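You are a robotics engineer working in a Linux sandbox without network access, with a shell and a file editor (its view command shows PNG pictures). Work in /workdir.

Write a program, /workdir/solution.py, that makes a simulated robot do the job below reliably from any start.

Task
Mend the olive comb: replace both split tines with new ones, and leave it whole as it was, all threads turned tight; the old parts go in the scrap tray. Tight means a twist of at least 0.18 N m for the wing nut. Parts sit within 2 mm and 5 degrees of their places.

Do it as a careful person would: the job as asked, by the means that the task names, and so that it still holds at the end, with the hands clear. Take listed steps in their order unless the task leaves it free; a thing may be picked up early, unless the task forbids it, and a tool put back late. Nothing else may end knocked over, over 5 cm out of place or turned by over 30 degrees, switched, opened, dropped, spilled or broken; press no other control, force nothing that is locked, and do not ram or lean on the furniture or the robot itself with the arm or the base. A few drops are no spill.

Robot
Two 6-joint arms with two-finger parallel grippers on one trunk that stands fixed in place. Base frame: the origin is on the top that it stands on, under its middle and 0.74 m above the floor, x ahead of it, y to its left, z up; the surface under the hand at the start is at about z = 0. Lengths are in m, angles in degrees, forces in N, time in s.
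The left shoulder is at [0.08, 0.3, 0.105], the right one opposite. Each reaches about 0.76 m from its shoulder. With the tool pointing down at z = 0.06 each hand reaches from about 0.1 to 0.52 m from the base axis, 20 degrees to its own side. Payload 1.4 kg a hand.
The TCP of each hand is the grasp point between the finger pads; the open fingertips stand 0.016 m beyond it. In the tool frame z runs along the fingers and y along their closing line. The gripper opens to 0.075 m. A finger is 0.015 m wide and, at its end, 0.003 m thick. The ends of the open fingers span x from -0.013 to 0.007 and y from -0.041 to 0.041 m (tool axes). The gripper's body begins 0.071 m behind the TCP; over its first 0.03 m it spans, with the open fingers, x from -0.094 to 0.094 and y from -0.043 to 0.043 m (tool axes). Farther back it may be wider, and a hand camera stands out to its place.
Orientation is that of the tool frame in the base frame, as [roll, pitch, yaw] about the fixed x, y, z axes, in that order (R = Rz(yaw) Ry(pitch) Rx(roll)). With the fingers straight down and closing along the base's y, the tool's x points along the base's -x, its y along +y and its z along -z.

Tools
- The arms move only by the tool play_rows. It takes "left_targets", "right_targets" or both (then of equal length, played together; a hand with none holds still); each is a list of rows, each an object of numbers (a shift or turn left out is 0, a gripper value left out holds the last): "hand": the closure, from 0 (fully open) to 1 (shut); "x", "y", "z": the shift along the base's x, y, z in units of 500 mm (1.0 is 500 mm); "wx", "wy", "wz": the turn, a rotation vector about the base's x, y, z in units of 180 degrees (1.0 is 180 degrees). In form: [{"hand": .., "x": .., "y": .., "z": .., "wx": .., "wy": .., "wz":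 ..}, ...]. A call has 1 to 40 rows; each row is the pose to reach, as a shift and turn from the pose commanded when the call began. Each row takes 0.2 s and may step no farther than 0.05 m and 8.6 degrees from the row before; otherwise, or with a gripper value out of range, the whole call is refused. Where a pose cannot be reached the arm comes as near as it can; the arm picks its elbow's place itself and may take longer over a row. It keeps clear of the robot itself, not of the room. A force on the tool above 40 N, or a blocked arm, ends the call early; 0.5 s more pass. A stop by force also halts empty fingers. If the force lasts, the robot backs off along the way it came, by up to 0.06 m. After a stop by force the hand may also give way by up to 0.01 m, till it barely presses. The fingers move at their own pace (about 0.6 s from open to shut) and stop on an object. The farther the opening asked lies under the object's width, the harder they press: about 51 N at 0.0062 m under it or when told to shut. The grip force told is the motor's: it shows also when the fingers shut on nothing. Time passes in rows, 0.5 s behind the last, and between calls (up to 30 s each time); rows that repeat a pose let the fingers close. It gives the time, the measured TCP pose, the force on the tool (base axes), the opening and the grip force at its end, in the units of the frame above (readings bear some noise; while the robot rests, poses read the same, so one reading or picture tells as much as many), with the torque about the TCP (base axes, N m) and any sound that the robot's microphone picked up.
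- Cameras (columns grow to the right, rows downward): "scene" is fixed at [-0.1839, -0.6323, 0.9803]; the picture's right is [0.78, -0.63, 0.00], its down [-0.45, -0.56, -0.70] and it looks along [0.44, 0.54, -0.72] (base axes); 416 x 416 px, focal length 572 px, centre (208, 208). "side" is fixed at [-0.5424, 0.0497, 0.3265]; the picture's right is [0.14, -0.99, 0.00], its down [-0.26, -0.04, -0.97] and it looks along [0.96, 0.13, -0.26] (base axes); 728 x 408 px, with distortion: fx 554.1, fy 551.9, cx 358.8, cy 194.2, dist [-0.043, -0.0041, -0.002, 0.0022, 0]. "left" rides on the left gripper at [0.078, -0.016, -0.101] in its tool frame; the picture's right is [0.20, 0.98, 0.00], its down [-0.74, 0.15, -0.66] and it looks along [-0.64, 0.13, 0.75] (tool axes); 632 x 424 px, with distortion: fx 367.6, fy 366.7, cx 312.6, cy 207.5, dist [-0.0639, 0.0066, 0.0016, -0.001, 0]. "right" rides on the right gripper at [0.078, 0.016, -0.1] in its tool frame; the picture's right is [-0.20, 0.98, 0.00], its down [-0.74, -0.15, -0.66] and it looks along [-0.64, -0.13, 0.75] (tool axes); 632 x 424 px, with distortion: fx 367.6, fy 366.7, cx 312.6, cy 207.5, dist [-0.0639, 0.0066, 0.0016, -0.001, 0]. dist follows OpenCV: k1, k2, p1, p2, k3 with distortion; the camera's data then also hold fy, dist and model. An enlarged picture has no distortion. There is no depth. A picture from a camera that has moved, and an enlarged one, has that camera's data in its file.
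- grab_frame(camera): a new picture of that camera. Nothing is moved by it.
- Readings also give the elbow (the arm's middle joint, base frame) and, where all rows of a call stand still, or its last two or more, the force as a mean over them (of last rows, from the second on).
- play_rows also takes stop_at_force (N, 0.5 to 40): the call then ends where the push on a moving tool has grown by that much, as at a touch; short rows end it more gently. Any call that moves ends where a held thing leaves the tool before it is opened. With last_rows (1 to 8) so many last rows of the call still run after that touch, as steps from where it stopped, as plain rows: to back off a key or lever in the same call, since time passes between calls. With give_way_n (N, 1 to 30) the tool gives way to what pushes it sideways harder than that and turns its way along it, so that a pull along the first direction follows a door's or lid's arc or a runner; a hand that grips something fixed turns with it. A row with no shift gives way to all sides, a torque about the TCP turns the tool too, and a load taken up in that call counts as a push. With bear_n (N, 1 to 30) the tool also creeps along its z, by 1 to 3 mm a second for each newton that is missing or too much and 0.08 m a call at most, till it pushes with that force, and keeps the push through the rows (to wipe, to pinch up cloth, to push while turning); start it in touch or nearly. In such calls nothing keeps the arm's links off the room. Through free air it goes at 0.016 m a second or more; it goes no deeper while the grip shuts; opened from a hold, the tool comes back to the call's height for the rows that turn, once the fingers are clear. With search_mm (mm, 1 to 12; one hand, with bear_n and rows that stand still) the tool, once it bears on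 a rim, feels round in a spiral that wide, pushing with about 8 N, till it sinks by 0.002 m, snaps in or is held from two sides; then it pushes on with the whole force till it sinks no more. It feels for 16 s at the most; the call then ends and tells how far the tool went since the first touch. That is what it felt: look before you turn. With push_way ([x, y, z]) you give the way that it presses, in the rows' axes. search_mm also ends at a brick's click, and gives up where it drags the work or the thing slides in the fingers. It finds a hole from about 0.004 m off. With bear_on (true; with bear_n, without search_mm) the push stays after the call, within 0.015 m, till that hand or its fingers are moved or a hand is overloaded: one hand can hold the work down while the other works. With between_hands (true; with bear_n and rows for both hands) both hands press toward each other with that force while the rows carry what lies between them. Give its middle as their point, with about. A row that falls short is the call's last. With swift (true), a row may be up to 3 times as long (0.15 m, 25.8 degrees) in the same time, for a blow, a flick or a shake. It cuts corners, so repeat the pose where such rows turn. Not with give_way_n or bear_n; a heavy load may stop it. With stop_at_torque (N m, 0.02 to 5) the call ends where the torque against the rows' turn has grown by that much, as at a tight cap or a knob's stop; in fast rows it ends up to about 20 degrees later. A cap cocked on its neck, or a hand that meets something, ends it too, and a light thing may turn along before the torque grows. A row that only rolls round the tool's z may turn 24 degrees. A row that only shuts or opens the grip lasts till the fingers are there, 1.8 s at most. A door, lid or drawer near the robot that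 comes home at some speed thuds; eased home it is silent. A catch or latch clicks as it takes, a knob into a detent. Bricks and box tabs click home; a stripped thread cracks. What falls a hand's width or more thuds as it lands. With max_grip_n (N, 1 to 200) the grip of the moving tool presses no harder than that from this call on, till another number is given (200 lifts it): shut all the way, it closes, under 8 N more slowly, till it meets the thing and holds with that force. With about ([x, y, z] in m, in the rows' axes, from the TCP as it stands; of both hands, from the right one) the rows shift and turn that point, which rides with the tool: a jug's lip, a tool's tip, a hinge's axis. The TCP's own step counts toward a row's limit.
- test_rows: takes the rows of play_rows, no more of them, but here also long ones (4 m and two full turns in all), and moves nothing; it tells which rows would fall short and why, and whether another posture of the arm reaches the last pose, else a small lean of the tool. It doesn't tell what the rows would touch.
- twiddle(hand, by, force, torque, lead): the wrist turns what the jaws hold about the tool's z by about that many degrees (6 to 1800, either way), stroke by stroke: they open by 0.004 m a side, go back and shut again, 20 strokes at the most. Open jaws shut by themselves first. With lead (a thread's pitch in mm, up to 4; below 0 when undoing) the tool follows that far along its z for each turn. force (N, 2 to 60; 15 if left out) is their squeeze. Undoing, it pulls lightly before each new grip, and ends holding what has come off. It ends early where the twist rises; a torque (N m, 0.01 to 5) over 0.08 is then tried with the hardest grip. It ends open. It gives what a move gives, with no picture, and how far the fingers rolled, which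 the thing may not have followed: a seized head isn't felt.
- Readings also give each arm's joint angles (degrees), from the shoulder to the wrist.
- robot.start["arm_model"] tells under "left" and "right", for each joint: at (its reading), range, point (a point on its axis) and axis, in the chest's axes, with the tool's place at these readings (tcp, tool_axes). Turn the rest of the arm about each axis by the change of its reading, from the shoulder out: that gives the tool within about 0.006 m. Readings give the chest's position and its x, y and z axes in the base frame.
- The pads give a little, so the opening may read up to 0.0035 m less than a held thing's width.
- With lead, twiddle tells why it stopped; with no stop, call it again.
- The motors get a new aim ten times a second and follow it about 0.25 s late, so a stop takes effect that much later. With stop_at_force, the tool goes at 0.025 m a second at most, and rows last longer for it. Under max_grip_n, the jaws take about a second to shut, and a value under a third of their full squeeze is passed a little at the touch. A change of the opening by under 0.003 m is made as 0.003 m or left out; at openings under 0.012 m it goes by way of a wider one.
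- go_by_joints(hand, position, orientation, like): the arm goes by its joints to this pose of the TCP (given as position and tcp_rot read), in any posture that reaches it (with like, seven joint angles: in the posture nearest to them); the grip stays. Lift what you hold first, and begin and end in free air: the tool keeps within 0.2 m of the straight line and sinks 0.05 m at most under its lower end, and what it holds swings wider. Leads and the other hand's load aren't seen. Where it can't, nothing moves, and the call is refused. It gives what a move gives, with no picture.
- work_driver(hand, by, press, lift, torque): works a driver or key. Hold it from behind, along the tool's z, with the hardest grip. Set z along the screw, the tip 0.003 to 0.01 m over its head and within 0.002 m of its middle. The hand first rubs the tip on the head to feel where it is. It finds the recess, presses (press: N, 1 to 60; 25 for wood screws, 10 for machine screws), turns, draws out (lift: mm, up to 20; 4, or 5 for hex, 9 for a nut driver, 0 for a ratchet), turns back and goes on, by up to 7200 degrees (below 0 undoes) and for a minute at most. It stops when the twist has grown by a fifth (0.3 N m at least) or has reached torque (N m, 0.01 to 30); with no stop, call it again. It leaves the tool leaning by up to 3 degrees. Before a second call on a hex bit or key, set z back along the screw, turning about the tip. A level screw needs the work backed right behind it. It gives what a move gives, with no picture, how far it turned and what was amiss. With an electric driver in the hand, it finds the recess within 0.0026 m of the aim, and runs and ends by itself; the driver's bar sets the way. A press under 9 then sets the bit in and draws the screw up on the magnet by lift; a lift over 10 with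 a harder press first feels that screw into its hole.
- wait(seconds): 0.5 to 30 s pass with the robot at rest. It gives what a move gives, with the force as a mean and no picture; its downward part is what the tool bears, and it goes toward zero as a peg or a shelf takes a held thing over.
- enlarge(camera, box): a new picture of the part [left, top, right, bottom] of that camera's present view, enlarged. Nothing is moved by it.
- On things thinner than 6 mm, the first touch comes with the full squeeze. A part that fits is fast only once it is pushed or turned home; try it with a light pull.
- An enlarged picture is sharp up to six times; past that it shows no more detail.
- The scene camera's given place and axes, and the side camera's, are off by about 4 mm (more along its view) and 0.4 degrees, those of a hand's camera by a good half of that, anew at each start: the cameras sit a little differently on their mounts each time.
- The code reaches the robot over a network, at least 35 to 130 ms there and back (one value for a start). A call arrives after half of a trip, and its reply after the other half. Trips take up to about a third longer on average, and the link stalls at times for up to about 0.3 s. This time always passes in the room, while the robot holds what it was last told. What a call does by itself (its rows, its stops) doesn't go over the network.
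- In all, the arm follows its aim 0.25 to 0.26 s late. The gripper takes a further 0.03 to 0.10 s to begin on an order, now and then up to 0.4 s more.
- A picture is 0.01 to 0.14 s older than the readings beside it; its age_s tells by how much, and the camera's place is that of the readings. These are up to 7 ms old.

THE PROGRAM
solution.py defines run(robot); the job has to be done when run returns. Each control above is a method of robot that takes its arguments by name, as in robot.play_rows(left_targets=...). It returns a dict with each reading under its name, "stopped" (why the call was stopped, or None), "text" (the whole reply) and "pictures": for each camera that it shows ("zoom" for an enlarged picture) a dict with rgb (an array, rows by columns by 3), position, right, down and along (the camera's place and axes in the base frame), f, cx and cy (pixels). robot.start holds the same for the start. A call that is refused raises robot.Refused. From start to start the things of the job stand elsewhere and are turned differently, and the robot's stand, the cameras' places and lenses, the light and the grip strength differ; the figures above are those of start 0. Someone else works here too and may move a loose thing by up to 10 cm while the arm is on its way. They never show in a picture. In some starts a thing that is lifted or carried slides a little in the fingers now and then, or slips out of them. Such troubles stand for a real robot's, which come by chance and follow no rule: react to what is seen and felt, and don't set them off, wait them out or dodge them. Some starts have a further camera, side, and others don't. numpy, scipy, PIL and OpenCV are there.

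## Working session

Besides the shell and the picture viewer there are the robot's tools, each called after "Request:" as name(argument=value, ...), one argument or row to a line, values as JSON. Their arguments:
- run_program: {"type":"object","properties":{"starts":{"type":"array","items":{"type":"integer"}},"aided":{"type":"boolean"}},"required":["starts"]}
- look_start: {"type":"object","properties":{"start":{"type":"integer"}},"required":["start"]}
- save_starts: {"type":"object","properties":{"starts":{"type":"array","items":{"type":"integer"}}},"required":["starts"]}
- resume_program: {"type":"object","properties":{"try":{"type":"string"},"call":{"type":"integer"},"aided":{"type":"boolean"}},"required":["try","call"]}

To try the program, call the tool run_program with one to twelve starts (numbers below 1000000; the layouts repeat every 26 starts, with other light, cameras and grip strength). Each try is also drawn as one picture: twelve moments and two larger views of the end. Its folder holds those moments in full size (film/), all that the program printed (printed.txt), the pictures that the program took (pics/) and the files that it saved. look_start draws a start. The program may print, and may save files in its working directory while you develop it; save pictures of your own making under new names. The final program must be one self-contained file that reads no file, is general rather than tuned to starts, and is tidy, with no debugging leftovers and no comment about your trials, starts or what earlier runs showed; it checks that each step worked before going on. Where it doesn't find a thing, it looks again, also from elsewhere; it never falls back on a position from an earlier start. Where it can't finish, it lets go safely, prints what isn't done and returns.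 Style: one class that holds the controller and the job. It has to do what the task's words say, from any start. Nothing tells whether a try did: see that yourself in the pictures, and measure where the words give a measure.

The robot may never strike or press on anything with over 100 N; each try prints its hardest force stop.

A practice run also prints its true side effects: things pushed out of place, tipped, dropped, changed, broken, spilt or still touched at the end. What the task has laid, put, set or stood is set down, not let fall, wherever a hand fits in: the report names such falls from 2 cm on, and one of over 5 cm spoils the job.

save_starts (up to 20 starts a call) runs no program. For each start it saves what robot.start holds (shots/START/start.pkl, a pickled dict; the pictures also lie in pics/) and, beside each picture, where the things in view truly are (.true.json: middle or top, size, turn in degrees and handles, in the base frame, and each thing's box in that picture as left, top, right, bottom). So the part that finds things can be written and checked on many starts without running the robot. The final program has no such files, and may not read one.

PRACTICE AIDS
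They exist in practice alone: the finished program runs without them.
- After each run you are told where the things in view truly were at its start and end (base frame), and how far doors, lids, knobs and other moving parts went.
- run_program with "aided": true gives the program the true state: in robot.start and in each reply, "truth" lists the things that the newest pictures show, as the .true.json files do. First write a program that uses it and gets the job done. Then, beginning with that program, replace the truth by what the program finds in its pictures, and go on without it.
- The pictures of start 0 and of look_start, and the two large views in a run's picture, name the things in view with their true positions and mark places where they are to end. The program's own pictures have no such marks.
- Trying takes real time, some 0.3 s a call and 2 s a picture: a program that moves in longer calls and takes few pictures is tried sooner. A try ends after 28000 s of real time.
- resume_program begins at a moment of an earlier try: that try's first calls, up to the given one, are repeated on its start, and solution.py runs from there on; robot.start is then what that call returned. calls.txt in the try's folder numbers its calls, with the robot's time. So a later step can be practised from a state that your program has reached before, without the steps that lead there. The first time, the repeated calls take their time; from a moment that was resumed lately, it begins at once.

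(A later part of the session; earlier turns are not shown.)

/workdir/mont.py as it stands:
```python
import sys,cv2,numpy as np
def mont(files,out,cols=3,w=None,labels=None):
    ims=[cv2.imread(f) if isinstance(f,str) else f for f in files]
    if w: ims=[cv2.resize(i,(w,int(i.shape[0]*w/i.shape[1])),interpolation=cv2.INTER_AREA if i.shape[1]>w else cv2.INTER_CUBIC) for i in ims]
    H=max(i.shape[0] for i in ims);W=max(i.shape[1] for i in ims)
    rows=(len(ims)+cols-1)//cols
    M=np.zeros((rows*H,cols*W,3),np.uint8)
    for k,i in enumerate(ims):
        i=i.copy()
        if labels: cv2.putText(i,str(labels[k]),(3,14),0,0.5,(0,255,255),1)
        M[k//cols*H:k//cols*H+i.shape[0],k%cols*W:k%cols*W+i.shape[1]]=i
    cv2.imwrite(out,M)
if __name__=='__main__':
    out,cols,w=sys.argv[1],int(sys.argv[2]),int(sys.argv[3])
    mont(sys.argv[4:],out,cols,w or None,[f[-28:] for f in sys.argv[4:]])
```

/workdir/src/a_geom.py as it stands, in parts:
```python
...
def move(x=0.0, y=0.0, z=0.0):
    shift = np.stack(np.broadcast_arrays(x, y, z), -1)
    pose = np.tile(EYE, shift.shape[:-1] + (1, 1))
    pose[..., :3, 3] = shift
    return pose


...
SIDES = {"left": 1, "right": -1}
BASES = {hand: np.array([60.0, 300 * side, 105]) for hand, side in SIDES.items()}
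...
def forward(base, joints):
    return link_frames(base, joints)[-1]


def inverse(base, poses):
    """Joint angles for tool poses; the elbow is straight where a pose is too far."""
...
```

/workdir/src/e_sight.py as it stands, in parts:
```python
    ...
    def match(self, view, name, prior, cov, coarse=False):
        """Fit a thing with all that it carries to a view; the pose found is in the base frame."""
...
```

```bash
cd /workdir && ls runs | tail -12; for d in runs/033*; do echo $d; grep PROBE $d/log.txt | cut -c1-700; done | head -c 14000
```

```text
028_start47
031_start4
032_start52
032_start54
032_start55
032_start60
032_start61
032_start62
032_start64
032_start71
033_start55
033_start61
runs/033_start55
62 49 PROBE first nut -1 from 4.0 pic 61 tip z 46.3 w 15.1 2:1,0,0.02,0.4 4:3,0,0.07,0.4 6:5,0,0.06,0.4 8:7,0,0.07,0.4 10:9,0,0.12,0.5 12:11,0,0.09,0.4 14:13,0,0.08,0.4 16:14,0,0.14,0.5 18:16,0,0.21,0.4 20:18,0,0.17,0.4 22:19,0,0.16,0.3 24:21,1,0.24,0.3 26:22,1,0.17,0.3 28:24,1,0.25,0.3 30:25,2,0.21,0.0 32:26,2,0.33,0.0 34:29,2,0.36,-0.0 36:30,2,0.47,-0.0 38:31,3,0.35,-0.0 40:32,4,0.40,-0.0
95 75 PROBE first nut 1 from -28.0 pic 94 tip z 48.6 w 15.1 2:0,0,-0.08,-0.0 4:0,0,0.12,-0.0 6:0,0,0.32,-0.4 8:1,1,0.33,-0.2 10:3,1,0.35,-0.2 12:5,1,0.27,-0.2 14:7,1,0.27,-0.3 16:9,1,0.29,-0.3 18:11,1,0.24,-0.4 20:14,1,0.15,-0.5 22:16,1,0.11,-1.2 24:18,1,0.13,-0.4 26:20,1,0.11,-0.6 28:22,1,0.08,-0.6 30:25,1,0.12,-0.6 32:26,1,0.10,-1.1 34:29,1,0.08,-1.6 36:31,1,0.04,-0.7 38:33,1,0.03,-1.5 40:35,1,0.07,-0.7
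119 96 PROBE second nut 1 from -5.0 pic 118 tip z 47.2 w 14.9 2:1,0,0.05,0.9 4:3,0,0.10,1.2 6:5,0,0.06,0.9 8:6,0,0.07,1.2 10:8,0,0.06,0.8 12:10,0,0.06,1.7 14:12,0,0.06,1.9 16:14,0,0.11,0.6 18:16,0,0.07,2.5 20:18,0,0.05,2.0 22:20,0,0.06,1.6 24:22,0,0.09,2.5 26:24,0,0.04,1.7
200 186 PROBE first nut -1 from -106.0 pic 199 tip z 48.1 w 15.1 5:4,0,0.02,0.2 10:9,0,0.07,0.4 15:14,0,0.09,0.5 20:19,0,0.07,0.4 25:24,0,0.08,0.4 30:29,0,0.08,0.3 35:34,0,0.05,0.1 40:39,0,0.06,0.2 45:44,0,0.05,0.3 50:49,0,0.07,0.5 55:54,0,0.10,0.3 60:59,0,0.04,0.5 65:64,0,0.08,0.4 70:69,0,0.04,0.4 75:74,0,0.10,0.5 80:79,0,0.08,0.5 85:84,0,0.05,0.4 90:89,0,0.07,0.5 95:94,0,0.05,0.3 100:99,0,0.03,0.3 105:104,0,0.04,0.2 110:108,0,0.07,0.2 115:114,0,0.11,0.1 120:119,0,0.02,0.3 125:124,0,0.09,0.1 130:129,0,0.09,0.1 135:134,0,0.09,0.1 140:139,0,0.07,0.0 145:144,0,0.08,-0.0 150:149,0,0.04,-0.2 155:154,0,0.07,-0.2 160:159,0,0.09,-0.1 165:164,0,0.05,-0.2 170:169,0,0.04,-0.2 175:174,0,0.09,-0.2 180:1
248 226 PROBE first nut -1 from 77.0 pic 247 tip z 47.0 w 15.1 5:4,0,0.03,-0.2 10:9,0,0.06,-0.2 15:14,0,0.08,-0.3 20:19,0,0.07,-0.3 25:24,0,0.09,-0.5 30:29,0,0.12,-0.4 35:34,0,0.11,-0.4 40:39,0,0.08,-0.4 45:44,0,0.06,-0.3 50:49,0,0.03,-0.3 55:54,0,0.06,-0.3 60:59,0,0.08,-0.2 65:63,0,0.07,-0.2 70:69,0,0.10,-0.3 75:74,0,0.05,-0.3 80:79,0,0.10,-0.5 85:84,0,0.07,-0.4 90:89,0,0.07,-0.6 95:93,0,0.07,-0.5 100:98,0,0.05,-0.5 105:104,0,0.07,-0.6 110:108,0,0.10,-0.7 115:113,0,0.05,-0.7 120:118,0,0.08,-0.6 125:123,0,0.03,-0.6 130:128,0,0.04,-0.6 135:133,0,0.09,-0.7 140:138,0,0.09,-0.8 145:143,0,0.07,-0.8 150:148,0,0.09,-1.0 155:153,0,0.13,-1.1 160:158,0,0.13,-1.1 165:162,0,0.12,-1.1 170:167,0,0.19,-1.3
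262 240 PROBE first nut -1 from -104.0 pic 261 tip z 46.7 w 15.1 5:0,0,0.20,-0.3 10:1,1,0.38,-0.3 15:5,4,0.32,-0.2
312 281 PROBE second nut -1 from 29.0 pic 311 tip z 45.5 w 14.9 5:-1,0,0.09,-0.4 10:3,0,0.13,-0.6 15:8,0,0.12,-0.6 20:13,0,0.12,-0.5 25:18,0,0.16,-0.6 30:23,0,0.11,-0.6 35:28,0,0.12,-0.9 40:33,0,0.16,-0.7 45:37,0,0.10,-0.7 50:43,0,0.16,-1.0 55:47,0,0.14,-1.0 60:53,0,0.17,-0.9 65:57,0,0.14,-0.9 70:63,0,0.16,-1.0 75:68,0,0.16,-1.0 80:73,0,0.20,-1.0 85:78,0,0.08,-1.1 90:82,0,0.14,-1.0 95:87,0,0.17,-1.1 100:93,0,0.16,-1.0 105:98,0,0.13,-1.0 110:102,0,0.26,-1.0 115:107,0,0.20,-1.3 120:112,0,0.18,-1.2 125:117,0,0.18,-1.2 130:123,0,0.20,-1.2 135:127,0,0.21,-0.9 140:132,0,0.16,-1.0 145:137,0,0.18,-1.2 150:142,0,0.22,-1.2 155:147,0,0.23,-1.2 160:152,0,0.20,-1.0 165:157,0,0.20,-1.3 170:161,0,0.21,-1.1
349 313 PROBE second nut -1 from -141.0 pic 348 tip z 46.5 w 14.9 5:2,0,0.24,-0.2 10:7,0,0.19,-0.2 15:11,0,0.24,-0.1 20:16,0,0.33,-0.0 25:21,0,0.25,-0.0 30:26,0,0.28,-0.2 35:31,0,0.31,-0.1 40:35,0,0.27,-0.1 45:40,0,0.30,-0.5 50:45,0,0.24,-0.5 55:51,0,0.33,-0.6 60:56,0,0.33,-0.3 65:61,0,0.26,-0.3 70:65,0,0.32,-0.4 75:70,0,0.31,-0.6 80:75,0,0.30,-0.6 85:80,0,0.31,-0.6 90:85,0,0.37,-0.8 95:90,0,0.37,-0.8 100:94,1,0.36,-1.0 105:99,1,0.37,-1.1 110:104,1,0.40,-0.7 115:108,2,0.38,-0.9 120:112,3,0.43,-1.1 125:114,6,0.47,-0.7
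364 328 PROBE first nut -1 from -108.0 pic 363 tip z 47.4 w 14.9 5:0,0,0.04,-0.7 10:0,1,0.40,-0.9 15:0,5,0.42,-0.7
387 350 PROBE second nut -1 from 104.0 pic 386 tip z 44.6 w 15.1 5:0,0,0.08,-0.4 10:0,0,0.28,-0.4 15:4,0,0.39,-0.8 20:7,2,0.37,-0.7 25:11,3,0.40,-0.8 30:15,3,0.40,-0.8 35:21,3,0.47,-0.7 40:24,4,0.43,-0.7
435 391 PROBE first nut -1 from -108.0 pic 434 tip z 42.9 w 15.4 5:0,0,0.17,-0.6 10:1,0,0.09,-1.1 15:3,0,0.05,-1.0 20:3,0,0.13,-1.3 25:7,0,0.19,-1.0 30:11,0,0.15,-1.1 35:16,0,0.18,-1.1 40:21,0,0.16,-1.0 45:25,0,0.14,-1.1 50:30,0,0.18,-1.1 55:36,0,0.24,-0.9 60:40,0,0.16,-0.8 65:45,0,0.18,-0.8 70:50,0,0.22,-0.7 75:55,0,0.23,-0.7 80:60,0,0.26,-0.6 85:65,0,0.21,-0.7 90:70,0,0.24,-0.6 95:75,0,0.27,-0.8 100:79,0,0.25,-0.8 105:85,0,0.25,-0.7 110:89,0,0.33,-0.8 115:95,0,0.28,-0.9 120:100,0,0.27,-1.0 125:103,1,0.34,-1.2 130:108,1,0.32,-1.0 135:113,1,0.35,-1.1 140:118,1,0.35,-1.0 145:124,1,0.32,-1.3 150:128,1,0.38,-1.3 155:133,1,0.45,-1.4 160:138,1,0.32,-1.4 165:143,1,0.32,-1.5 170:145,3,0.59,-1.5 175
459 418 PROBE second nut -1 from 81.0 pic 458 tip z 44.9 w 14.9 5:0,0,0.00,-0.3 10:0,0,0.45,-0.5 15:0,4,0.47,-0.8
479 437 PROBE second nut 1 from 80.0 pic 478 tip z 47.4 w 15.1 2:0,0,-0.11,1.4 4:0,0,-0.06,0.2 6:0,0,0.07,1.1 8:1,0,0.08,1.2 10:1,0,0.33,0.6 12:1,0,0.36,0.8 14:2,1,0.47,0.5 16:1,3,0.48,1.1 18:1,5,0.49,0.8
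498 455 PROBE first nut 1 from 107.0 pic 497 tip z 46.0 w 15.1 2:0,0,-0.01,0.0 4:0,0,0.14,0.2 6:0,0,0.21,0.1 8:1,0,0.39,0.1 10:0,2,0.36,0.1 12:1,3,0.50,-0.3 14:1,5,0.40,-0.2
runs/033_start61
58 49 PROBE first nut -1 from 0.0 pic 57 tip z 47.4 w 15.1 2:0,0,-0.03,-0.3 4:0,0,-0.02,-0.6 6:0,0,0.12,-0.7 8:1,0,0.19,-0.7 10:3,0,0.19,-0.7 12:5,0,0.22,-0.7 14:6,1,0.23,-0.5 16:8,1,0.24,-1.0 18:9,2,0.20,-0.8 20:10,2,0.30,-1.0 22:12,2,0.29,-0.9 24:13,2,0.41,-0.8 26:14,3,0.34,-0.7 28:16,3,0.41,-1.6 30:17,3,0.43,-1.5 32:19,3,0.58,-0.8 34:21,3,0.57,-0.9 36:22,4,0.60,-0.9
91 76 PROBE first nut 1 from -22.0 pic 90 tip z 47.6 w 15.1 2:0,0,-0.04,0.5 4:0,0,0.02,0.5 6:0,0,0.33,0.3 8:1,0,0.50,0.2 10:2,1,0.32,0.4 12:3,1,0.40,0.2 14:4,2,0.43,0.2 16:7,2,0.38,0.3 18:9,2,0.33,0.2 20:11,2,0.26,0.2 22:13,2,0.25,0.1 24:15,2,0.21,0.3 26:18,2,0.20,-0.3 28:20,2,0.14,0.3 30:22,2,0.17,0.3 32:24,2,0.16,0.2 34:27,2,0.13,0.1 36:29,2,0.09,-0.0 38:31,2,0.11,-0.8 40:33,2,0.11,-0.0
125 106 PROBE second nut 1 from 0.0 pic 124 tip z 45.0 w 14.9 2:-1,0,-0.02,0.8 4:-1,0,0.01,0.7 6:0,0,0.15,1.8 8:1,0,0.11,-0.3 10:3,0,-0.00,1.6 12:5,0,0.14,0.0 14:7,0,0.09,-0.1 16:9,0,0.06,1.3 18:11,0,0.08,0.2 20:13,0,0.09,0.3 22:14,0,0.07,1.6 24:16,0,0.13,-0.5 26:18,0,0.09,1.2 28:20,0,0.06,-0.1 30:23,0,0.06,1.1 32:24,0,0.11,1.7 34:26,0,0.08,0.1 36:28,0,0.09,1.2 38:31,0,0.11,1.2 40:32,0,0.08,1.7
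205 196 PROBE first nut -1 from -104.0 pic 204 tip z 46.4 w 15.1 5:3,0,0.01,0.2 10:8,0,0.04,-0.0 15:12,0,0.06,-0.0 20:17,0,0.12,0.0 25:22,0,0.09,0.1 30:27,0,0.04,0.1 35:32,0,0.06,0.2 40:36,0,0.07,0.0 45:41,0,0.04,-0.1 50:46,0,0.10,0.1 55:51,0,0.10,0.1 60:56,0,0.06,0.3 65:61,0,0.04,0.4 70:66,0,0.07,0.4 75:71,0,0.10,-0.1 80:75,0,0.05,-0.0 85:81,0,0.09,0.4 90:86,0,0.06,0.3 95:90,0,0.07,0.3 100:95,0,0.08,0.1 105:100,0,0.05,0.0 110:105,0,0.05,-0.0 115:110,0,0.06,-0.1 120:115,0,0.07,-0.2 125:120,0,0.03,-0.1 130:126,0,0.10,0.0 135:131,0,0.08,-0.2 140:136,0,0.12,-0.3 145:140,0,0.07,-0.4 150:145,0,0.05,-0.3 155:150,0,0.12,-0.3 160:155,0,0.05,-0.3 165:160,0,0.04,-0.2 170:166,0,0.09,-0.4 175:170,0,0.04
255 239 PROBE first nut -1 from 74.0 pic 254 tip z 47.4 w 15.2 5:1,0,0.08,-0.1 10:6,0,0.04,-0.0 15:11,0,0.06,-0.2 20:16,0,0.12,-0.3 25:21,0,0.06,-0.4 30:26,0,0.07,-0.4 35:31,0,0.12,-0.5 40:36,0,0.11,-0.3 45:41,0,0.04,-0.2 50:46,0,0.06,-0.4 55:51,0,0.01,-0.2 60:56,0,0.10,-0.1 65:61,0,0.05,-0.3 70:66,0,0.11,-0.2 75:71,0,0.09,-0.2 80:75,0,0.08,-0.2 85:81,0,0.09,-0.2 90:86,0,0.05,-0.0 95:90,0,0.09,-0.2 100:96,0,0.07,-0.2 105:101,0,0.08,-0.3 110:106,0,0.11,-0.2 115:111,0,0.08,-0.3 120:116,0,0.11,-0.5 125:121,0,0.07,-0.5 130:126,0,0.07,-0.6 135:131,0,0.08,-0.7 140:136,0,0.06,-0.7 145:141,0,0.11,-0.6 150:146,0,0.06,-0.8 155:150,0,0.10,-0.8 160:155,0,0.14,-0.8 165:160,0,0.15,-0.8 170:165,0,0.19,-1.1
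267 253 PROBE first nut -1 from -100.0 pic 266 tip z 47.3 w 15.1 5:0,0,0.19,-0.2 10:2,1,0.35,-0.4 15:4,4,0.36,-0.5
316 294 PROBE second nut -1 from 46.0 pic 315 tip z 46.2 w 14.9 5:1,0,0.05,0.0 10:5,0,0.12,-0.1 15:10,0,0.09,-0.2 20:14,0,0.09,-0.4 25:19,0,0.10,-0.1 30:24,0,0.10,-0.2 35:29,0,0.13,-0.1 40:34,0,0.13,-0.2 45:39,0,0.14,-1.1 50:44,0,0.16,-2.0 55:48,0,0.12,-0.5 60:53,0,0.08,-0.4 65:58,0,0.19,-0.5 70:63,0,0.20,-0.5 75:68,0,0.20,-0.5 80:73,0,0.18,-0.6 85:78,0,0.12,-0.5 90:83,0,0.16,-1.0 95:88,0,0.12,-1.0 100:93,0,0.15,-2.2 105:98,0,0.15,-1.9 110:103,0,0.20,-1.0 115:108,0,0.20,-1.4 120:112,0,0.13,-1.3 125:118,0,0.16,-2.2 130:122,0,0.15,-1.2 135:127,1,0.22,-1.8 140:131,1,0.16,-1.4 145:136,1,0.19,-0.9 150:142,1,0.18,-1.1 155:146,1,0.21,-1.1 160:151,1,0.24,-1.8 165:156,1,0.18,-1.3 170:161,1,0.29,-1.2 
347 322 PROBE second nut -1 from -129.0 pic 346 tip z 47.4 w 15.0 5:0,0,0.07,-0.0 10:2,0,0.21,-0.1 15:7,0,0.22,0.0 20:12,0,0.36,-0.0 25:16,0,0.23,-0.2 30:21,1,0.25,-0.7 35:25,1,0.31,-1.0 40:30,1,0.30,-0.8 45:35,1,0.32,-0.9 50:40,1,0.30,-1.2 55:45,1,0.31,-0.5 60:50,1,0.39,-0.5 65:54,1,0.39,-0.8 70:60,1,0.28,-0.9 75:65,1,0.35,-1.0 80:69,1,0.33,-1.3 85:74,1,0.38,-0.9 90:79,1,0.39,-1.9 95:84,1,0.32,-2.2 100:86,4,0.33,-0.7
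361 336 PROBE first nut -1 from -103.0 pic 360 tip z 48.6 w 15.1 5:0,0,0.16,-0.3 10:0,3,0.42,-0.4 15:1,7,0.41,-0.2
387 360 PROBE second nut -1 from 145.0 pic 386 tip z 45.4 w 15.1 5:0,0,0.07,-0.7 10:0,0,0.30,-0.5 15:4,0,0.33,-1.4 20:9,0,0.43,-1.5 25:13,0,0.34,-1.4 30:17,1,0.42,-1.4 35:21,2,0.34,-1.2 40:26,3,0.38,-0.5 45:30,3,0.50,-0.7 50:35,3,0.43,-0.4 55:40,3,0.29,-0.8 60:44,4,0.41,-0.4
435 401 PROBE first nut -1 from -103.0 pic 434 tip z 43.2 w 15.3 5:1,0,0.16,-0.4 10:6,0,0.17,-0.4 15:10,0,0.19,-0.4 20:14,0,0.16,-0.3 25:19,0,0.19,-0.5 30:23,0,0.15,-0.5 35:27,0,0.20,-0.4 40:30,0,0.19,-0.4 45:33,0,0.22,-0.4 50:35,0,0.23,-0.4 55:36,0,0.22,-0.5 60:40,0,0.22,-0.4 65:45,0,0.26,-0.5 70:50,0,0.27,-0.2 75:55,0,0.28,-0.2 80:59,0,0.26,-0.3 85:64,0,0.37,-0.2 90:69,0,0.33,-0.1 95:74,0,0.33,-0.4 100:79,0,0.31,-0.3 105:84,0,0.30,-0.4 110:89,0,0.31,-0.4 115:94,0,0.33,-0.5 120:99,0,0.36,-0.4 125:104,0,0.40,-0.6 130:109,0,0.36,-0.6 135:114,0,0.41,-0.6 140:119,0,0.37,-0.7 145:124,0,0.45,-0.7 150:129,0,0.43,-0.7 155:134,0,0.40,-0.8 160:139,0,0.37,-0.9 165:144,0,0.35,-0.8 170:146,2,0.61,-1.1 1
450 418 PROBE second nut -1 from 102.0 pic 449 tip z 47.9 w 15.0 5:1,2,0.43,0.4 10:0,7,0.57,-0.5
474 440 PROBE second nut 1 from 101.0 pic 473 tip z 45.5 w 15.1 2:0,0,0.01,0.6 4:0,0,0.07,0.5 6:0,0,0.06,0.5 8:0,0,0.23,-0.1 10:1,0,0.43,0.2 12:1,0,0.62,0.2 14:2,1,0.78,-1.2 16:2,2,0.69,-1.2 18:3,4,0.58,-0.4
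493 458 PROBE first nut 1 from 112.0 pic 492 tip z 45.9 w 15.0 2:0,0,-0.06,0.2 4:0,0,0.05,0.2 6:0,0,0.15,0.1 8:0,0,0.30,0.2 10:0,1,0.36,0.2 12:0,3,0.49,0.2 14:0,4,0.49,0.4
```

```bash
cd /workdir && cat src/c_vision.py | sed -n 95,292p
```

```text
            units = spans[edge] / norm(spans[edge], axis=1, keepdims=True)
            points.append(apply(place, starts[edge] + (marks - ends[edge])[:, None] * units))
            tangents.append(units @ place[:3, :3].T)
            owners.append(np.full(len(edge), solid.material))
    points, tangents, owners = np.vstack(points), np.vstack(tangents), np.concatenate(owners)
    seen = apply(pose, points)
    pixels = project(view, seen)
    run = project(view, seen + 0.1 * tangents @ pose[:3, :3].T) - pixels
    length = norm(run, axis=1)
    keep = ((seen[:, 2] > 20) & (pixels > margin).all(1) & (pixels < view.size - margin).all(1)
            & (length * seen[:, 2] > 0.03 * view.focal))
    points, seen, pixels, owners = points[keep], seen[keep], pixels[keep], owners[keep]
    normals = run[keep, ::-1] * [1, -1] / length[keep, None]
    parts = [(solids, pose @ place) for solids, place in model] + list(others)
    probes = np.vstack([pixels - side * normals, pixels + side * normals, pixels])
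    reach, material, facing = (np.split(v, 3) for v in cast(parts, rays_of(view, probes)))
    before, after = material[:2]
    keep = ((reach[2] > norm(seen, axis=1) - 1) & (before != HIDDEN) & (after != HIDDEN)
            & ((before != after) | ((facing[0] * facing[1]).sum(1) < 0.6))
            & ((before == owners) | (after == owners)))
    keep &= view.shown[tuple(np.clip(pixels, 0, view.size - 1).astype(int).T[::-1])] > 0
    if (owners == FINGER).all():
        keep &= before != after
    return Record(points=points[keep], pixels=pixels[keep], normals=normals[keep],
                  before=before[keep], after=after[keep])


def edge_slopes(view, pose, edges):
    """How far each edge point moves across its edge for a small motion of the model."""
    seen = apply(pose, edges.points)
    inward = -(edges.normals * seen[:, :2]).sum(1) / seen[:, 2]
    slopes = np.c_[edges.normals, inward] * view.focal / seen[:, 2:] @ pose[:3, :3]
    return np.c_[slopes, np.cross(edges.points, slopes) * RAD]


def edge_candidates(view, edges, reach):
    """Offsets and merits of the four best steps in the picture across each edge point."""
    step = max(0.5, reach / 16)
    offsets, width = np.arange(-reach, reach + 1e-6, step), max(1.0, step * 1.2)
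    across = edges.normals[:, None]

    def strip(image, where):
        pixels = edges.pixels[:, None] + where[..., None] * across
        return sum(sample_at(image, pixels + k * across[..., ::-1] * [1, -1])
                   for k in (-1.2, 0, 1.2)) / 3

    change, wide = (strip(view.features, offsets + w) - strip(view.features, offsets - w)
                    for w in (width, width + 1.2))
    wanted = TINTS[edges.after] - TINTS[edges.before]
    size = norm(wanted, axis=1)
    tinted = ((size > 0.2) & (edges.before != HOLE) & (edges.after != HOLE))[:, None]
    agreement = (wide[..., :2] * wanted[:, None]).sum(2) / np.maximum(size, 0.2)[:, None] ** 2
    brighter = np.isin(edges.before, (HOLE, FINGER)) * 1.0 - np.isin(edges.after, (HOLE, FINGER))
    gate = np.where(tinted, np.clip(3 * agreement, 0.03, 1),
                    np.where(brighter[:, None] * change[..., 2] < 0, 0.05, 0.5))
    strength = norm(change * [0.7, 0.7, 1], axis=2)
    peak = np.zeros_like(strength, bool)
    peak[:, 1:-1] = (strength[:, 1:-1] > strength[:, :-2]) & (strength[:, 1:-1] >= strength[:, 2:])
    merit = peak * gate * strength ** 2 / (strength ** 2 + 0.0064) * np.minimum(0.6 + strength, 1)
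    best = np.argsort(-merit, 1)[:, :4]
    # An edge lies where the plain picture is half-way between its two sides.
    around = np.linspace(-2, 2, 9) * width
    profile = strip(view.image, (offsets[best][..., None] + around).reshape(len(best), -1))
    rise = np.diff(profile.reshape(len(best), 4, 9, 3), axis=2)
    weight = np.maximum((rise * rise[:, :, 2:6].sum(2, keepdims=True)).sum(3), 0) ** 2 + 1e-9
    centred = (weight * (around[1:] + around[:-1]) / 2).sum(2) / weight.sum(2)
    return offsets[best] + centred, np.take_along_axis(merit, best, 1)


def fit(sights, prior, cov, start=None, reaches=(14, 7, 3)):
    """Pull a model onto the edges in pictures; sights are (view, model, others).

    Poses are in the camera's frame. Gives the pose, its covariance and the share of edges met.
    """
    pose, stiffness = prior if start is None else start, inv(cov)
    for reach in reaches:
        found = []
        for view, model, others in sights:
            edges = outline(view, model, pose, others, side=np.clip(reach / 4, 1.5, 3))
            if len(edges.points) >= 12:
                found.append((*edge_candidates(view, edges, reach), edge_slopes(view, pose, edges)))
                view.edges = edges  # DEV
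        if not found:
            return Record(pose=pose, cov=cov, quality=0.0, count=0)
        offsets, merits, slopes = (np.vstack(column) for column in zip(*found))
        motion, moved = np.zeros(6), to_vector(inv(prior) @ pose)
        for blur in (*np.geomspace(reach * 0.6, max(0.6, reach * 0.12), 10), 0.9):
            misses = offsets - (slopes @ motion)[:, None]
            pulls = merits * np.exp(-0.5 * (misses / blur) ** 2)
            miss = (pulls * misses).sum(1) / (pulls.sum(1) + 1e-9)
            trust = pulls.sum(1) / (pulls.sum(1) + 0.15)
            weighted = slopes.T * trust / (3 * blur) ** 2
            normal = weighted @ slopes + stiffness
            motion += np.linalg.solve(normal, weighted @ miss - stiffness @ (motion + moved))
        pose = pose @ from_vector(motion)
    if len(sights) == 1:  # DEV
        view.marks = getattr(view, "marks", []) + [(edges.pixels + edges.normals * (slopes @ motion)[:, None], trust)]  # DEV
    return Record(pose=pose, cov=inv(normal), quality=trust.mean(), count=len(trust))


def best_of(matches):
    """Of rival matches, the one that the picture bears out most."""
    return max(matches, key=lambda found: (found.good, (found.quality - 0.4) * found.count ** 0.4))


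def colour_maps(view, blur):
    """For each material, how much every pixel looks like it."""
    if blur not in view.maps:
        tint, light = view.features[..., :2], view.features[..., 2]
        size = norm(tint, axis=2) + 1e-6
        maps = np.zeros((len(TINTS),) + light.shape, np.float32)
        for material, width, least, most in ((WOOD, 0.3, 0.4, 2.3), (GREEN, 0.65, 0.15, 9),
                                             (ORANGE, 0.22, 0.4, 9), (BRASS, 0.4, 0.3, 9),
                                             (BROWN, 0.35, 0.4, 2.3)):
            full = norm(TINTS[material])
            angle = np.arccos(np.clip(tint @ TINTS[material] / full / size, -1, 1))
            maps[material] = (np.exp(-0.5 * (angle / width) ** 2)
                              * np.clip((size / full - least) / 0.25, 0, 1)
                              * np.clip((most - size / full) / 0.6, 0, 1))
        dull, bright = np.percentile(light, [35, 96])
        maps[WHITE] = (np.clip((light - dull) / max(bright - dull, 0.4), 0, 1) ** 2
                       * np.clip((0.35 - size) / 0.15, 0, 1))
        steps = np.hypot(cv2.Sobel(light, -1, 1, 0), cv2.Sobel(light, -1, 0, 1))
        maps[STEEL] = np.clip(steps / 0.5 - 0.2, 0, 1) * np.clip((0.4 - size) / 0.15, 0, 1)
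        view.maps[blur] = np.array([cv2.GaussianBlur(m, (0, 0), blur) for m in maps])
    return view.maps[blur]


def search(sight, prior, cov, rng):
    """A coarse pose near the prior, by trying many against the picture's colours."""
    view, model, others = sight
    motion, scatter, stiffness = np.zeros(6), cov, inv(cov)
    for blur, count in ((6, 3000), (4, 900), (2, 900), (2, 500)):
        pose = prior @ from_vector(motion)
        edges = outline(view, model, pose, others, gap=9, margin=-60 if blur == 6 else 0)
        keep = np.flatnonzero(edges.before != edges.after)
        if len(keep) < 8:
            break
        keep = keep[::len(keep) // 150 + 1]
        maps = colour_maps(view, blur)
        tries = np.vstack([motion, rng.multivariate_normal(motion, scatter, count)])
        pixels = project(view, apply(prior @ from_vector(tries), edges.points[keep]))
        score = -0.01 * len(keep) ** 0.5 * (tries @ stiffness * tries).sum(1)
        for sign in (-1, 1):
            at = np.rint(pixels + sign * 5 * edges.normals[keep]).astype(int)
            inside = ((at >= 0) & (at < view.size)).all(2)
            x, y = np.moveaxis(np.clip(at, 0, view.size - 1), -1, 0)
            contrast = maps[edges.after[keep], y, x] - maps[edges.before[keep], y, x]
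            score += sign * (inside * contrast).sum(1)
        best = tries[np.argsort(-score)[:12]]
        motion, scatter = best[0], np.cov(best.T) * 0.25 + scatter * 0.06
    return prior @ from_vector(motion)


def locate(view, points, allowed, rng, count=5):
    """The places on the table, as (x, y, yaw), where probes best match a picture, and the scores."""
    maps = colour_maps(view, 1.5 if view.pose[2, 3] > 600 else 3)
    materials, weights, to_camera = points[:, 3].astype(int), points[:, 4], inv(view.pose)

    def scores(places):
        seen = apply(to_camera @ planar(*places.T), points[:, :3])
        at = np.rint(project(view, seen)).astype(int)
        x, y = np.moveaxis(np.clip(at, 0, view.size - 1), -1, 0)
        known = ((at >= 0) & (at < view.size)).all(2) & (seen[..., 2] > 40) & (view.shown[y, x] > 0)
        return np.where(known, maps[materials, y, x], 0.25) @ weights

    # Each try lays one probe, turned at random, on a pixel of its colour.
    tries = []
    for material in np.unique(materials):
        odds = ((maps[material] * view.shown).astype(float) ** 2).ravel() + 1e-9
        y, x = np.unravel_index(rng.choice(len(odds), 6000, p=odds / odds.sum()), view.shown.shape)
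        rays = rays_of(view, np.c_[x, y]) @ view.pose[:3, :3].T
        probe = rng.choice(points[(materials == material) & (weights > 0), :3], len(x))
        reach = (probe[:, 2] - view.pose[2, 3]) / np.minimum(rays[:, 2], -1e-3)
        yaw = rng.uniform(-180, 180, len(x))
        origin = (view.pose[:3, 3] + reach[:, None] * rays
                  - (spin("z", yaw)[:, :3, :3] @ probe[..., None])[..., 0])
        tries.append(np.c_[origin[:, :2], yaw])
    tries = np.vstack(tries)
    tries = tries[allowed(tries)]
    size = norm(points[:, :2], axis=1).max()
    scale = np.array([1, 1, 1.5 / size / RAD]) * (4 + size / 15)
    found, first = [], np.concatenate([scores(part) for part in np.array_split(tries, 60)])
    while len(tries) and len(found) < 3 * count:
        place = tries[first.argmax()]
        apart = norm(np.c_[tries[:, :2] - place[:2], wrap(tries[:, 2] - place[2])] / scale, axis=1)
        tries, first = tries[apart > 3], first[apart > 3]
        for width in (1, 0.7, 0.4, 0.2):
            near = np.vstack([place, place + rng.normal(0, width, (50, 3)) * scale])
            merit = scores(near)
            place = near[merit.argmax()]
        found.append((merit.max(), place))
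    best = []
    for merit, place in sorted(found, key=lambda item: -item[0]):
        if all(norm(np.r_[place[:2] - other[:2], wrap(place[2] - other[2])] / scale) > 1.5
               for _, other in best):
            best.append((merit, place))
    return best[:count]
```

```bash
cd /workdir && for d in runs/032* runs/031* runs/028*; do echo $d; grep " tighten .* z " $d/log.txt | cut -c1-260; done | head -70
```

```text
runs/032_start52
528 785 tighten second nut z 42.4 16:0.12 32:0.07 48:0.11 64:0.07 80:0.08 96:0.07 112:0.14 128:0.05 144:0.05 160:0.08 176:-0.01 180:0.06
547 807 tighten second nut z 41.8 16:0.13 32:0.11 48:0.08 64:0.09 80:0.10 96:0.07 112:0.10 128:0.09 144:0.00 160:0.11 176:0.11 181:0.05
558 820 tighten second nut z 41.2 16:0.22 22:0.18 28:0.21 34:0.55
569 834 tighten first nut z 42.0 16:0.03 32:0.40
583 849 tighten first nut z 41.8 16:-0.05 32:0.42
614 890 tighten second nut z 41.2 16:0.05 32:0.55
runs/032_start54
runs/032_start55
523 736 tighten second nut z 42.3 16:0.14 32:0.10 48:0.09 64:0.12 80:0.09 96:0.07 112:0.08 128:0.08 144:0.11 160:0.06 176:0.05 181:0.06
549 763 tighten second nut z 41.7 16:0.08 32:0.13 48:0.13 64:0.17 70:0.11 86:0.20 92:0.17 98:0.17 104:0.14 120:0.29 126:0.20 132:0.20 138:0.20 144:0.12 160:0.30 166:0.22 172:0.27 178:0.21 182:0.27
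561 779 tighten second nut z 41.1 16:0.01 26:0.36
573 793 tighten second nut z 41.1 16:0.01 25:0.37
592 815 tighten first nut z 41.9 16:0.10 32:0.17 38:0.14 54:0.14 70:0.20 76:0.10 92:0.26 98:0.17 104:0.21 104:0.16
602 826 tighten first nut z 41.6 16:0.38
613 837 tighten first nut z 41.6 16:0.33 22:0.44
629 853 tighten second nut z 41.2 16:0.13 32:0.33 38:0.33 44:0.36 50:0.42
runs/032_start60
605 878 tighten second nut z 42.2 16:0.08 32:0.11 48:0.07 64:0.11 80:0.14 96:0.10 112:0.09 128:0.15 134:0.10 150:0.15 156:0.06 172:0.10 181:0.11
636 912 tighten second nut z 41.6 16:0.10 32:0.16 38:0.11 54:0.19 60:0.15 66:0.17 72:0.18 78:0.27 84:0.20 90:0.19 96:0.21 102:0.20 108:0.10 124:0.16 130:0.25 136:0.18 142:0.28 148:0.25 154:0.22 160:0.25 166:0.22 172:0.28 178:0.36 182:0.28
649 929 tighten first nut z 41.9 16:0.03 32:0.20 38:0.23 43:0.21
656 939 tighten first nut z 41.9 16:0.38
667 951 tighten first nut z 41.9 16:0.35 22:0.37
680 966 tighten second nut z 41.3 16:0.22 22:0.42
runs/032_start61
538 759 tighten second nut z 42.6 16:0.06 32:0.08 48:0.05 64:0.07 80:0.06 96:0.14 112:0.10 128:0.06 144:0.07 160:0.01 176:-0.01 180:0.05
555 778 tighten second nut z 42.0 16:0.07 32:0.12 48:0.09 64:0.11 80:0.13 96:0.22 102:0.16 108:0.10 124:0.28 130:0.29 136:0.41
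573 799 tighten first nut z 41.7 16:0.07 32:0.25 38:0.26 44:0.20 50:0.27 56:0.24 62:0.31 68:0.36 74:0.43
591 817 tighten first nut z 41.7 16:0.14 32:0.10 48:0.13 64:0.12 80:0.16 86:0.09 102:0.16 108:0.15 114:0.17 118:0.19
616 843 tighten second nut z 41.6 16:0.16 22:0.16 28:0.20 34:0.24 40:0.27 46:0.28 52:0.23 58:0.29 62:0.28
runs/032_start62
586 840 tighten second nut z 42.5 16:0.06 32:0.05 48:0.11 64:0.08 80:0.08 96:0.10 112:0.07 128:0.07 144:0.01 160:0.06 176:0.03 181:0.05
614 871 tighten second nut z 41.9 16:0.12 32:0.11 48:0.12 64:0.21 70:0.22 76:0.19 82:0.25 88:0.26 94:0.24 100:0.10 116:0.19 122:0.17 128:0.18 134:0.15 140:0.23 146:0.25 152:0.20 158:0.25 164:0.22 170:0.17 176:0.24 181:0.25
628 888 tighten second nut z 41.2 16:0.26 22:0.30 25:0.26
636 899 tighten second nut z 41.2 16:0.10 32:0.45
649 915 tighten first nut z 42.0 16:0.09 32:0.34 38:0.33 44:0.49
686 963 tighten first nut z 41.5 16:0.20 22:0.18 28:0.14 44:0.32 50:0.22 56:0.31 62:0.25 68:0.29 73:0.37
702 980 tighten second nut z 41.4 16:0.15 22:0.30 28:0.42
runs/032_start64
516 746 tighten second nut z 42.6 16:0.10 32:0.06 48:0.02 64:0.07 80:0.11 96:0.06 112:0.12 128:0.08 144:0.08 160:0.09 176:0.07 180:0.09
535 766 tighten second nut z 42.1 16:-0.01 32:0.10 48:0.04 64:0.10 80:0.05 96:0.13 112:0.07 128:0.08 144:0.11 160:0.12 176:0.16 181:0.04
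564 796 tighten second nut z 41.5 16:0.07 32:0.11 48:0.19 54:0.13 70:0.17 76:0.16 82:0.12 98:0.17 104:0.24 110:0.18 116:0.21 122:0.26 128:0.19 134:0.21 140:0.28 146:0.25 152:0.23 158:0.21 164:0.18 170:0.20 176:0.25 182:0.28 182:0.24
576 811 tighten second nut z 41.0 16:-0.02 26:0.21
583 820 tighten second nut z 41.0 16:0.62
593 834 tighten first nut z 41.9 16:0.02 32:0.71
634 883 tighten first nut z 41.6 16:0.06 32:0.19 38:0.18 44:0.17 50:0.18 56:0.21 62:0.26 68:0.20 74:0.20 80:0.24 83:0.22
648 900 tighten second nut z 40.9 16:-0.04 32:0.31 38:0.44
runs/032_start71
runs/031_start4
runs/028_start27
503 747 tighten second nut z 42.6 16:0.07 32:0.07 48:0.10 64:0.10 80:0.06 96:0.09 112:0.06 128:0.05 144:0.05 160:0.05 176:0.06 180:0.09
523 769 tighten second nut z 42.0 16:0.06 32:0.08 48:0.05 64:0.04 80:0.11 96:0.11 112:0.10 128:0.17 134:0.14 150:0.13 166:0.22 172:0.16 178:0.17 182:0.19
541 789 tighten second nut z 41.4 16:-0.01 32:0.22 38:0.19 44:0.18 50:0.24 56:0.26 62:0.24 68:0.22 74:0.30 80:0.26 86:0.29 92:0.32
552 802 tighten first nut z 42.1 16:-0.04 32:0.44
runs/028_start31
runs/028_start32
557 791 tighten second nut z 42.2 16:0.07 32:0.09 48:0.11 64:0.07 80:0.12 96:0.09 112:0.05 128:0.07 144:0.10 160:0.08 176:0.10 181:0.10
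585 821 tighten second nut z 41.5 16:0.11 32:0.13 48:0.10 64:0.15 70:0.12 86:0.21 92:0.14 108:0.15 114:0.20 120:0.21 126:0.22 132:0.16 138:0.19 144:0.21 150:0.27 156:0.20 162:0.28 168:0.23 174:0.29 180:0.23 181:0.24
595 833 tighten second nut z 40.9 16:0.36 22:0.41
625 864 tighten first nut z 42.4 16:0.11 32:0.20 38:0.13 54:0.13 70:0.21 76:0.09 92:0.23 98:0.16 104:0.21 110:0.12 126:0.07 142:0.21 148:0.17 154:0.17 160:0.24 166:0.21 172:0.30 172:0.20
637 878 tighten first nut z 41.8 16:0.22 22:0.23 28:0.27 34:0.27 40:0.43
runs/028_start33
runs/028_start37
runs/028_start40
565 821 tighten second nut z 42.2 16:0.06 32:0.04 48:0.05 64:0.07 80:0.06 96:0.08 112:0.06 128:0.09 144:0.10 160:0.07 176:0.12 180:0.06
586 844 tighten second nut z 41.6 16:0.05 32:0.08 48:0.13 64:0.03 80:0.12 96:0.19 102:0.26 108:0.26 114:0.29 120:0.36 126:0.44
601 860 tighten first nut z 41.9 16:0.14 32:0.20 38:0.15 44:0.13 56:0.18
609 870 tighten first nut z 41.8 16:-0.07 32:0.53
runs/028_start42
528 754 tighten second nut z 42.6 16:0.15 22:0.08 38:0.05 54:0.07 70:0.10 86:0.07 102:0.13 118:0.04 134:0.06 150:0.07 166:0.08 180:0.04
```

```bash
cd /workdir && cat sag.py; cat nu.py; cat ce.py
```

```text
from nu import *
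import os,re
for d in sorted(glob.glob('/workdir/runs/'+sys.argv[1])):
    E={}
    for f in sorted(os.listdir(d+'/k')):
        if not re.match(r'\d+\.pkl',f): continue
        k=pickle.load(open(f'{d}/k/{f}','rb')); h=k['camera']
        if h not in SIDES or not k['arms'][h].aim_known: continue
        s=k['state']; R=move(*np.array(s[h+'_position'])*1e3); R[:3,:3]=Rotation.from_euler('xyz',s[h+'_tcp_rot'],True).as_matrix(); a=k['arms'][h]
        B=SHOULDERS[h] if 'SHOULDERS' in globals() else h
        dq=joints_for(B,a.aim)-joints_for(B,R); E.setdefault(h,[]).append(np.r_[dq-a.lead,dq*np.sign(a.lead)])
    for h,e in E.items():
        e=np.array(e); print(d[-11:],h[0],len(e),'bias',np.median(e[:,:6],0).round(2),'sd',(np.diff(np.quantile(e[:,:6],[.16,.84],0),axis=0)[0]/2).round(2))
import pickle,json,time,sys
exec(''.join(open('/workdir/src/%s.py'%f).read() for f in('a_geom','b_shapes','c_vision','d_robot','e_sight','f_job')))
from mont import mont
np.set_printoptions(precision=2,suppress=True,linewidth=200)
def paint(view,scale=1):
    im=cv2.resize(np.clip(view.image[...,::-1],0,255).astype(np.uint8),None,fx=scale,fy=scale)
    for P,w in getattr(view,'marks',[]):
        for p,t in zip(((P+.5)*scale-.5)*16,w): cv2.circle(im,(int(p[0]),int(p[1])),14,(255,255,0) if t>.4 else (255,0,255),-1,cv2.LINE_AA,4)
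    return im
def wire(im,view,solids,T,col=(0,0,255),scale=1):
    for s in solids:
        for a,b in zip(s.starts,s.ends): cv2.line(im,*[tuple((project(view,apply(inv(view.pose)@T,p))*scale).astype(int).tolist()) for p in(a,b)],col,1,cv2.LINE_AA)
def truth(s):
    t=json.load(open(f'/workdir/shots/{s}/pics/000_scene.true.json'))['things']; o={}
    P=lambda x:planar(x['centre'][0]*1000,x['centre'][1]*1000,x['yaw'])
    for x in t:
        if 'centre' in x:
            k={'keeper bar':'comb','scrap tray':'tray','leaflet':'leaflet'}.get(x['name'])
            if k: o[k]=P(x)
    o['block']=flatten(np.mean([P(x) for x in t if x['name']=='tine' and abs(x['centre'][2]-.054)<.002],0)); return o
def offline(s):
    m=CombMender(Record(start=pickle.load(open(f'/workdir/shots/{s}/start.pkl','rb')))); m.note=lambda *a:None
    for k,T in truth(s).items(): m.things[k].place=T
    return m
import glob
def replay(run,n):
    """the model and view as they were at a look"""
    d,=glob.glob(f'/workdir/runs/{run}'); k=pickle.load(open(f'{d}/k/{n:04d}.pkl','rb')); s=int(d.split('start')[-1])
    m=CombMender(Record(start=pickle.load(open(f'/workdir/shots/{s%26}/start.pkl','rb')))); m.note=lambda *a:None; m.keep=lambda v:None
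    for a,b in k['things'].items(): m.things[a].__dict__.update(b.__dict__)
    m.arms,m.state=k['arms'],k['state']; cam=k['camera']; m.truth=k['truth']
    pic=dict(k['pic'],rgb=cv2.imdecode(k['pic']['rgb'],1)); m.robot.enlarge=lambda **a:{'pictures':{'zoom':pic}}; m.whites[cam]=k['white']
    return m,m.look(cam)
from nu import *
import os,re
def truths(d):
    out={}; last=None
    for n,k,a,r in pickle.load(open(d+'/calls.pkl','rb')):
        t=r.get('truth') or []
        if isinstance(t,dict): t=t.get('things',[])
        c=[x for x in t if x['name']=='olive comb']
        out[n]=planar(c[0]['centre'][0]*1e3,c[0]['centre'][1]*1e3,c[0]['yaw'])@move(-58) if c else None
    return out
for d in sorted(glob.glob('/workdir/runs/'+sys.argv[1])):
    T=truths(d); log=open(d+'/log.txt').read()
    good={int(m[1]):m[2] for m in re.finditer(r'^(\d+) \d+ match (left|right) comb q 0\.[6-9]',log,re.M)}
    ks=sorted(int(f[:4]) for f in os.listdir(d+'/k') if re.match(r'\d+\.pkl',f)); E={'left':[],'right':[]}
    for a,b in zip(ks,ks[1:]):
        if a in good and T.get(a) is not None:
            ka=pickle.load(open(f'{d}/k/{a:04d}.pkl','rb')); h=good[a]
            if not ka['arms'][h].calibrated: continue
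            kb=pickle.load(open(f'{d}/k/{b:04d}.pkl','rb')); P=kb['things']['comb'].place
            p=apply(inv(T[a]),np.array(ka['state'][h+'_position'])*1e3); p=np.array([np.clip(p[0],-105,105),0,80])
            E[h].append(np.r_[apply(P,p)-apply(T[a],p),a])
    for h,e in E.items():
        if e: e=np.array(e); print(d[-11:],h,len(e),'median',np.median(e[:,:3],0).round(1),'5%',np.quantile(e[:,:3],.05,0).round(1),'95%',np.quantile(e[:,:3],.95,0).round(1))
```

```bash
cd /workdir && cat > sag.py <<'EOF'
from nu import *
import os,re
for d in sorted(glob.glob('/workdir/runs/'+sys.argv[1])):
    E={}
    for f in sorted(os.listdir(d+'/k')):
        if not re.match(r'\d+\.pkl',f): continue
        k=pickle.load(open(f'{d}/k/{f}','rb')); h=k['camera']
        if h not in SIDES or not k['arms'][h].aim_known: continue
        s=k['state']; R=move(*np.array(s[h+'_position'])*1e3); R[:3,:3]=Rotation.from_euler('xyz',s[h+'_tcp_rot'],True).as_matrix(); a=k['arms'][h]
        qa=inverse(BASES[h],a.aim); dq=qa-inverse(BASES[h],R); want=forward(BASES[h],qa-a.lead)
        E.setdefault(h,[]).append(np.r_[dq,a.lead,R[:3,3]-want[:3,3]])
    for h,e in E.items():
        e=np.array(e); up=[np.median(e[e[:,6+j]>.15,j]) for j in range(6)]; dn=[np.median(e[e[:,6+j]<-.15,j]) for j in range(6)]
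        print(d[-11:],h[0],len(e),'lag',((np.array(up)-dn)/2).round(2),'sag',((np.array(up)+dn)/2).round(2),'dz',np.quantile(e[:,14],[.05,.5,.95]).round(1))
EOF
python3 sag.py '032*' 2>&1 | grep -v Warn
```

```text
032_start52 l 144 lag [0.21 0.56 0.43 0.33 0.24 0.28] sag [-0.15 -0.12 -0.04 -0.15 -0.06 -0.18] dz [-4.3 -0.4  2.2]
032_start54 l 30 lag [0.18 0.54 0.41 0.22 0.49 0.43] sag [-0.01 -0.09  0.04  0.01  0.1  -0.11] dz [-4.2  0.9  2. ]
032_start54 r 13 lag [ 0.23  0.49  0.03 -0.3   0.5  -0.14] sag [-0.01 -0.09 -0.27  0.4  -0.03  0.4 ] dz [-5.6 -0.3  1.6]
032_start55 l 136 lag [0.17 0.49 0.41 0.22 0.23 0.28] sag [-0.06 -0.04 -0.17 -0.11 -0.03 -0.04] dz [-3.9 -0.5  2.5]
032_start60 l 165 lag [0.15 0.56 0.42 0.26 0.34 0.23] sag [-0.04 -0.15  0.03 -0.13 -0.01 -0.02] dz [-4.  -0.4  3. ]
032_start61 l 143 lag [0.22 0.5  0.41 0.27 0.31 0.27] sag [-0.   -0.13 -0.02 -0.1  -0.08 -0.04] dz [-4.3 -0.6  2.2]
032_start62 l 158 lag [0.15 0.47 0.4  0.26 0.34 0.26] sag [ 0.   -0.07 -0.33  0.24 -0.   -0.  ] dz [-4.8 -1.6  1.2]
032_start64 l 146 lag [0.2  0.51 0.37 0.22 0.3  0.3 ] sag [ 0.08 -0.14 -0.11  0.03 -0.03  0.05] dz [-4.8 -1.3  1.9]
032_start71 r 67 lag [0.28 0.62 0.69 0.38 0.46 0.28] sag [ 0.02 -0.02 -0.45  0.28  0.11 -0.12] dz [-8.7 -2.9  0.1]
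032_start71 l 99 lag [0.19 0.44 0.44 0.24 0.43 0.32] sag [-0.   -0.1  -0.1   0.   -0.03 -0.01] dz [-3.3 -0.6  4.8]
```

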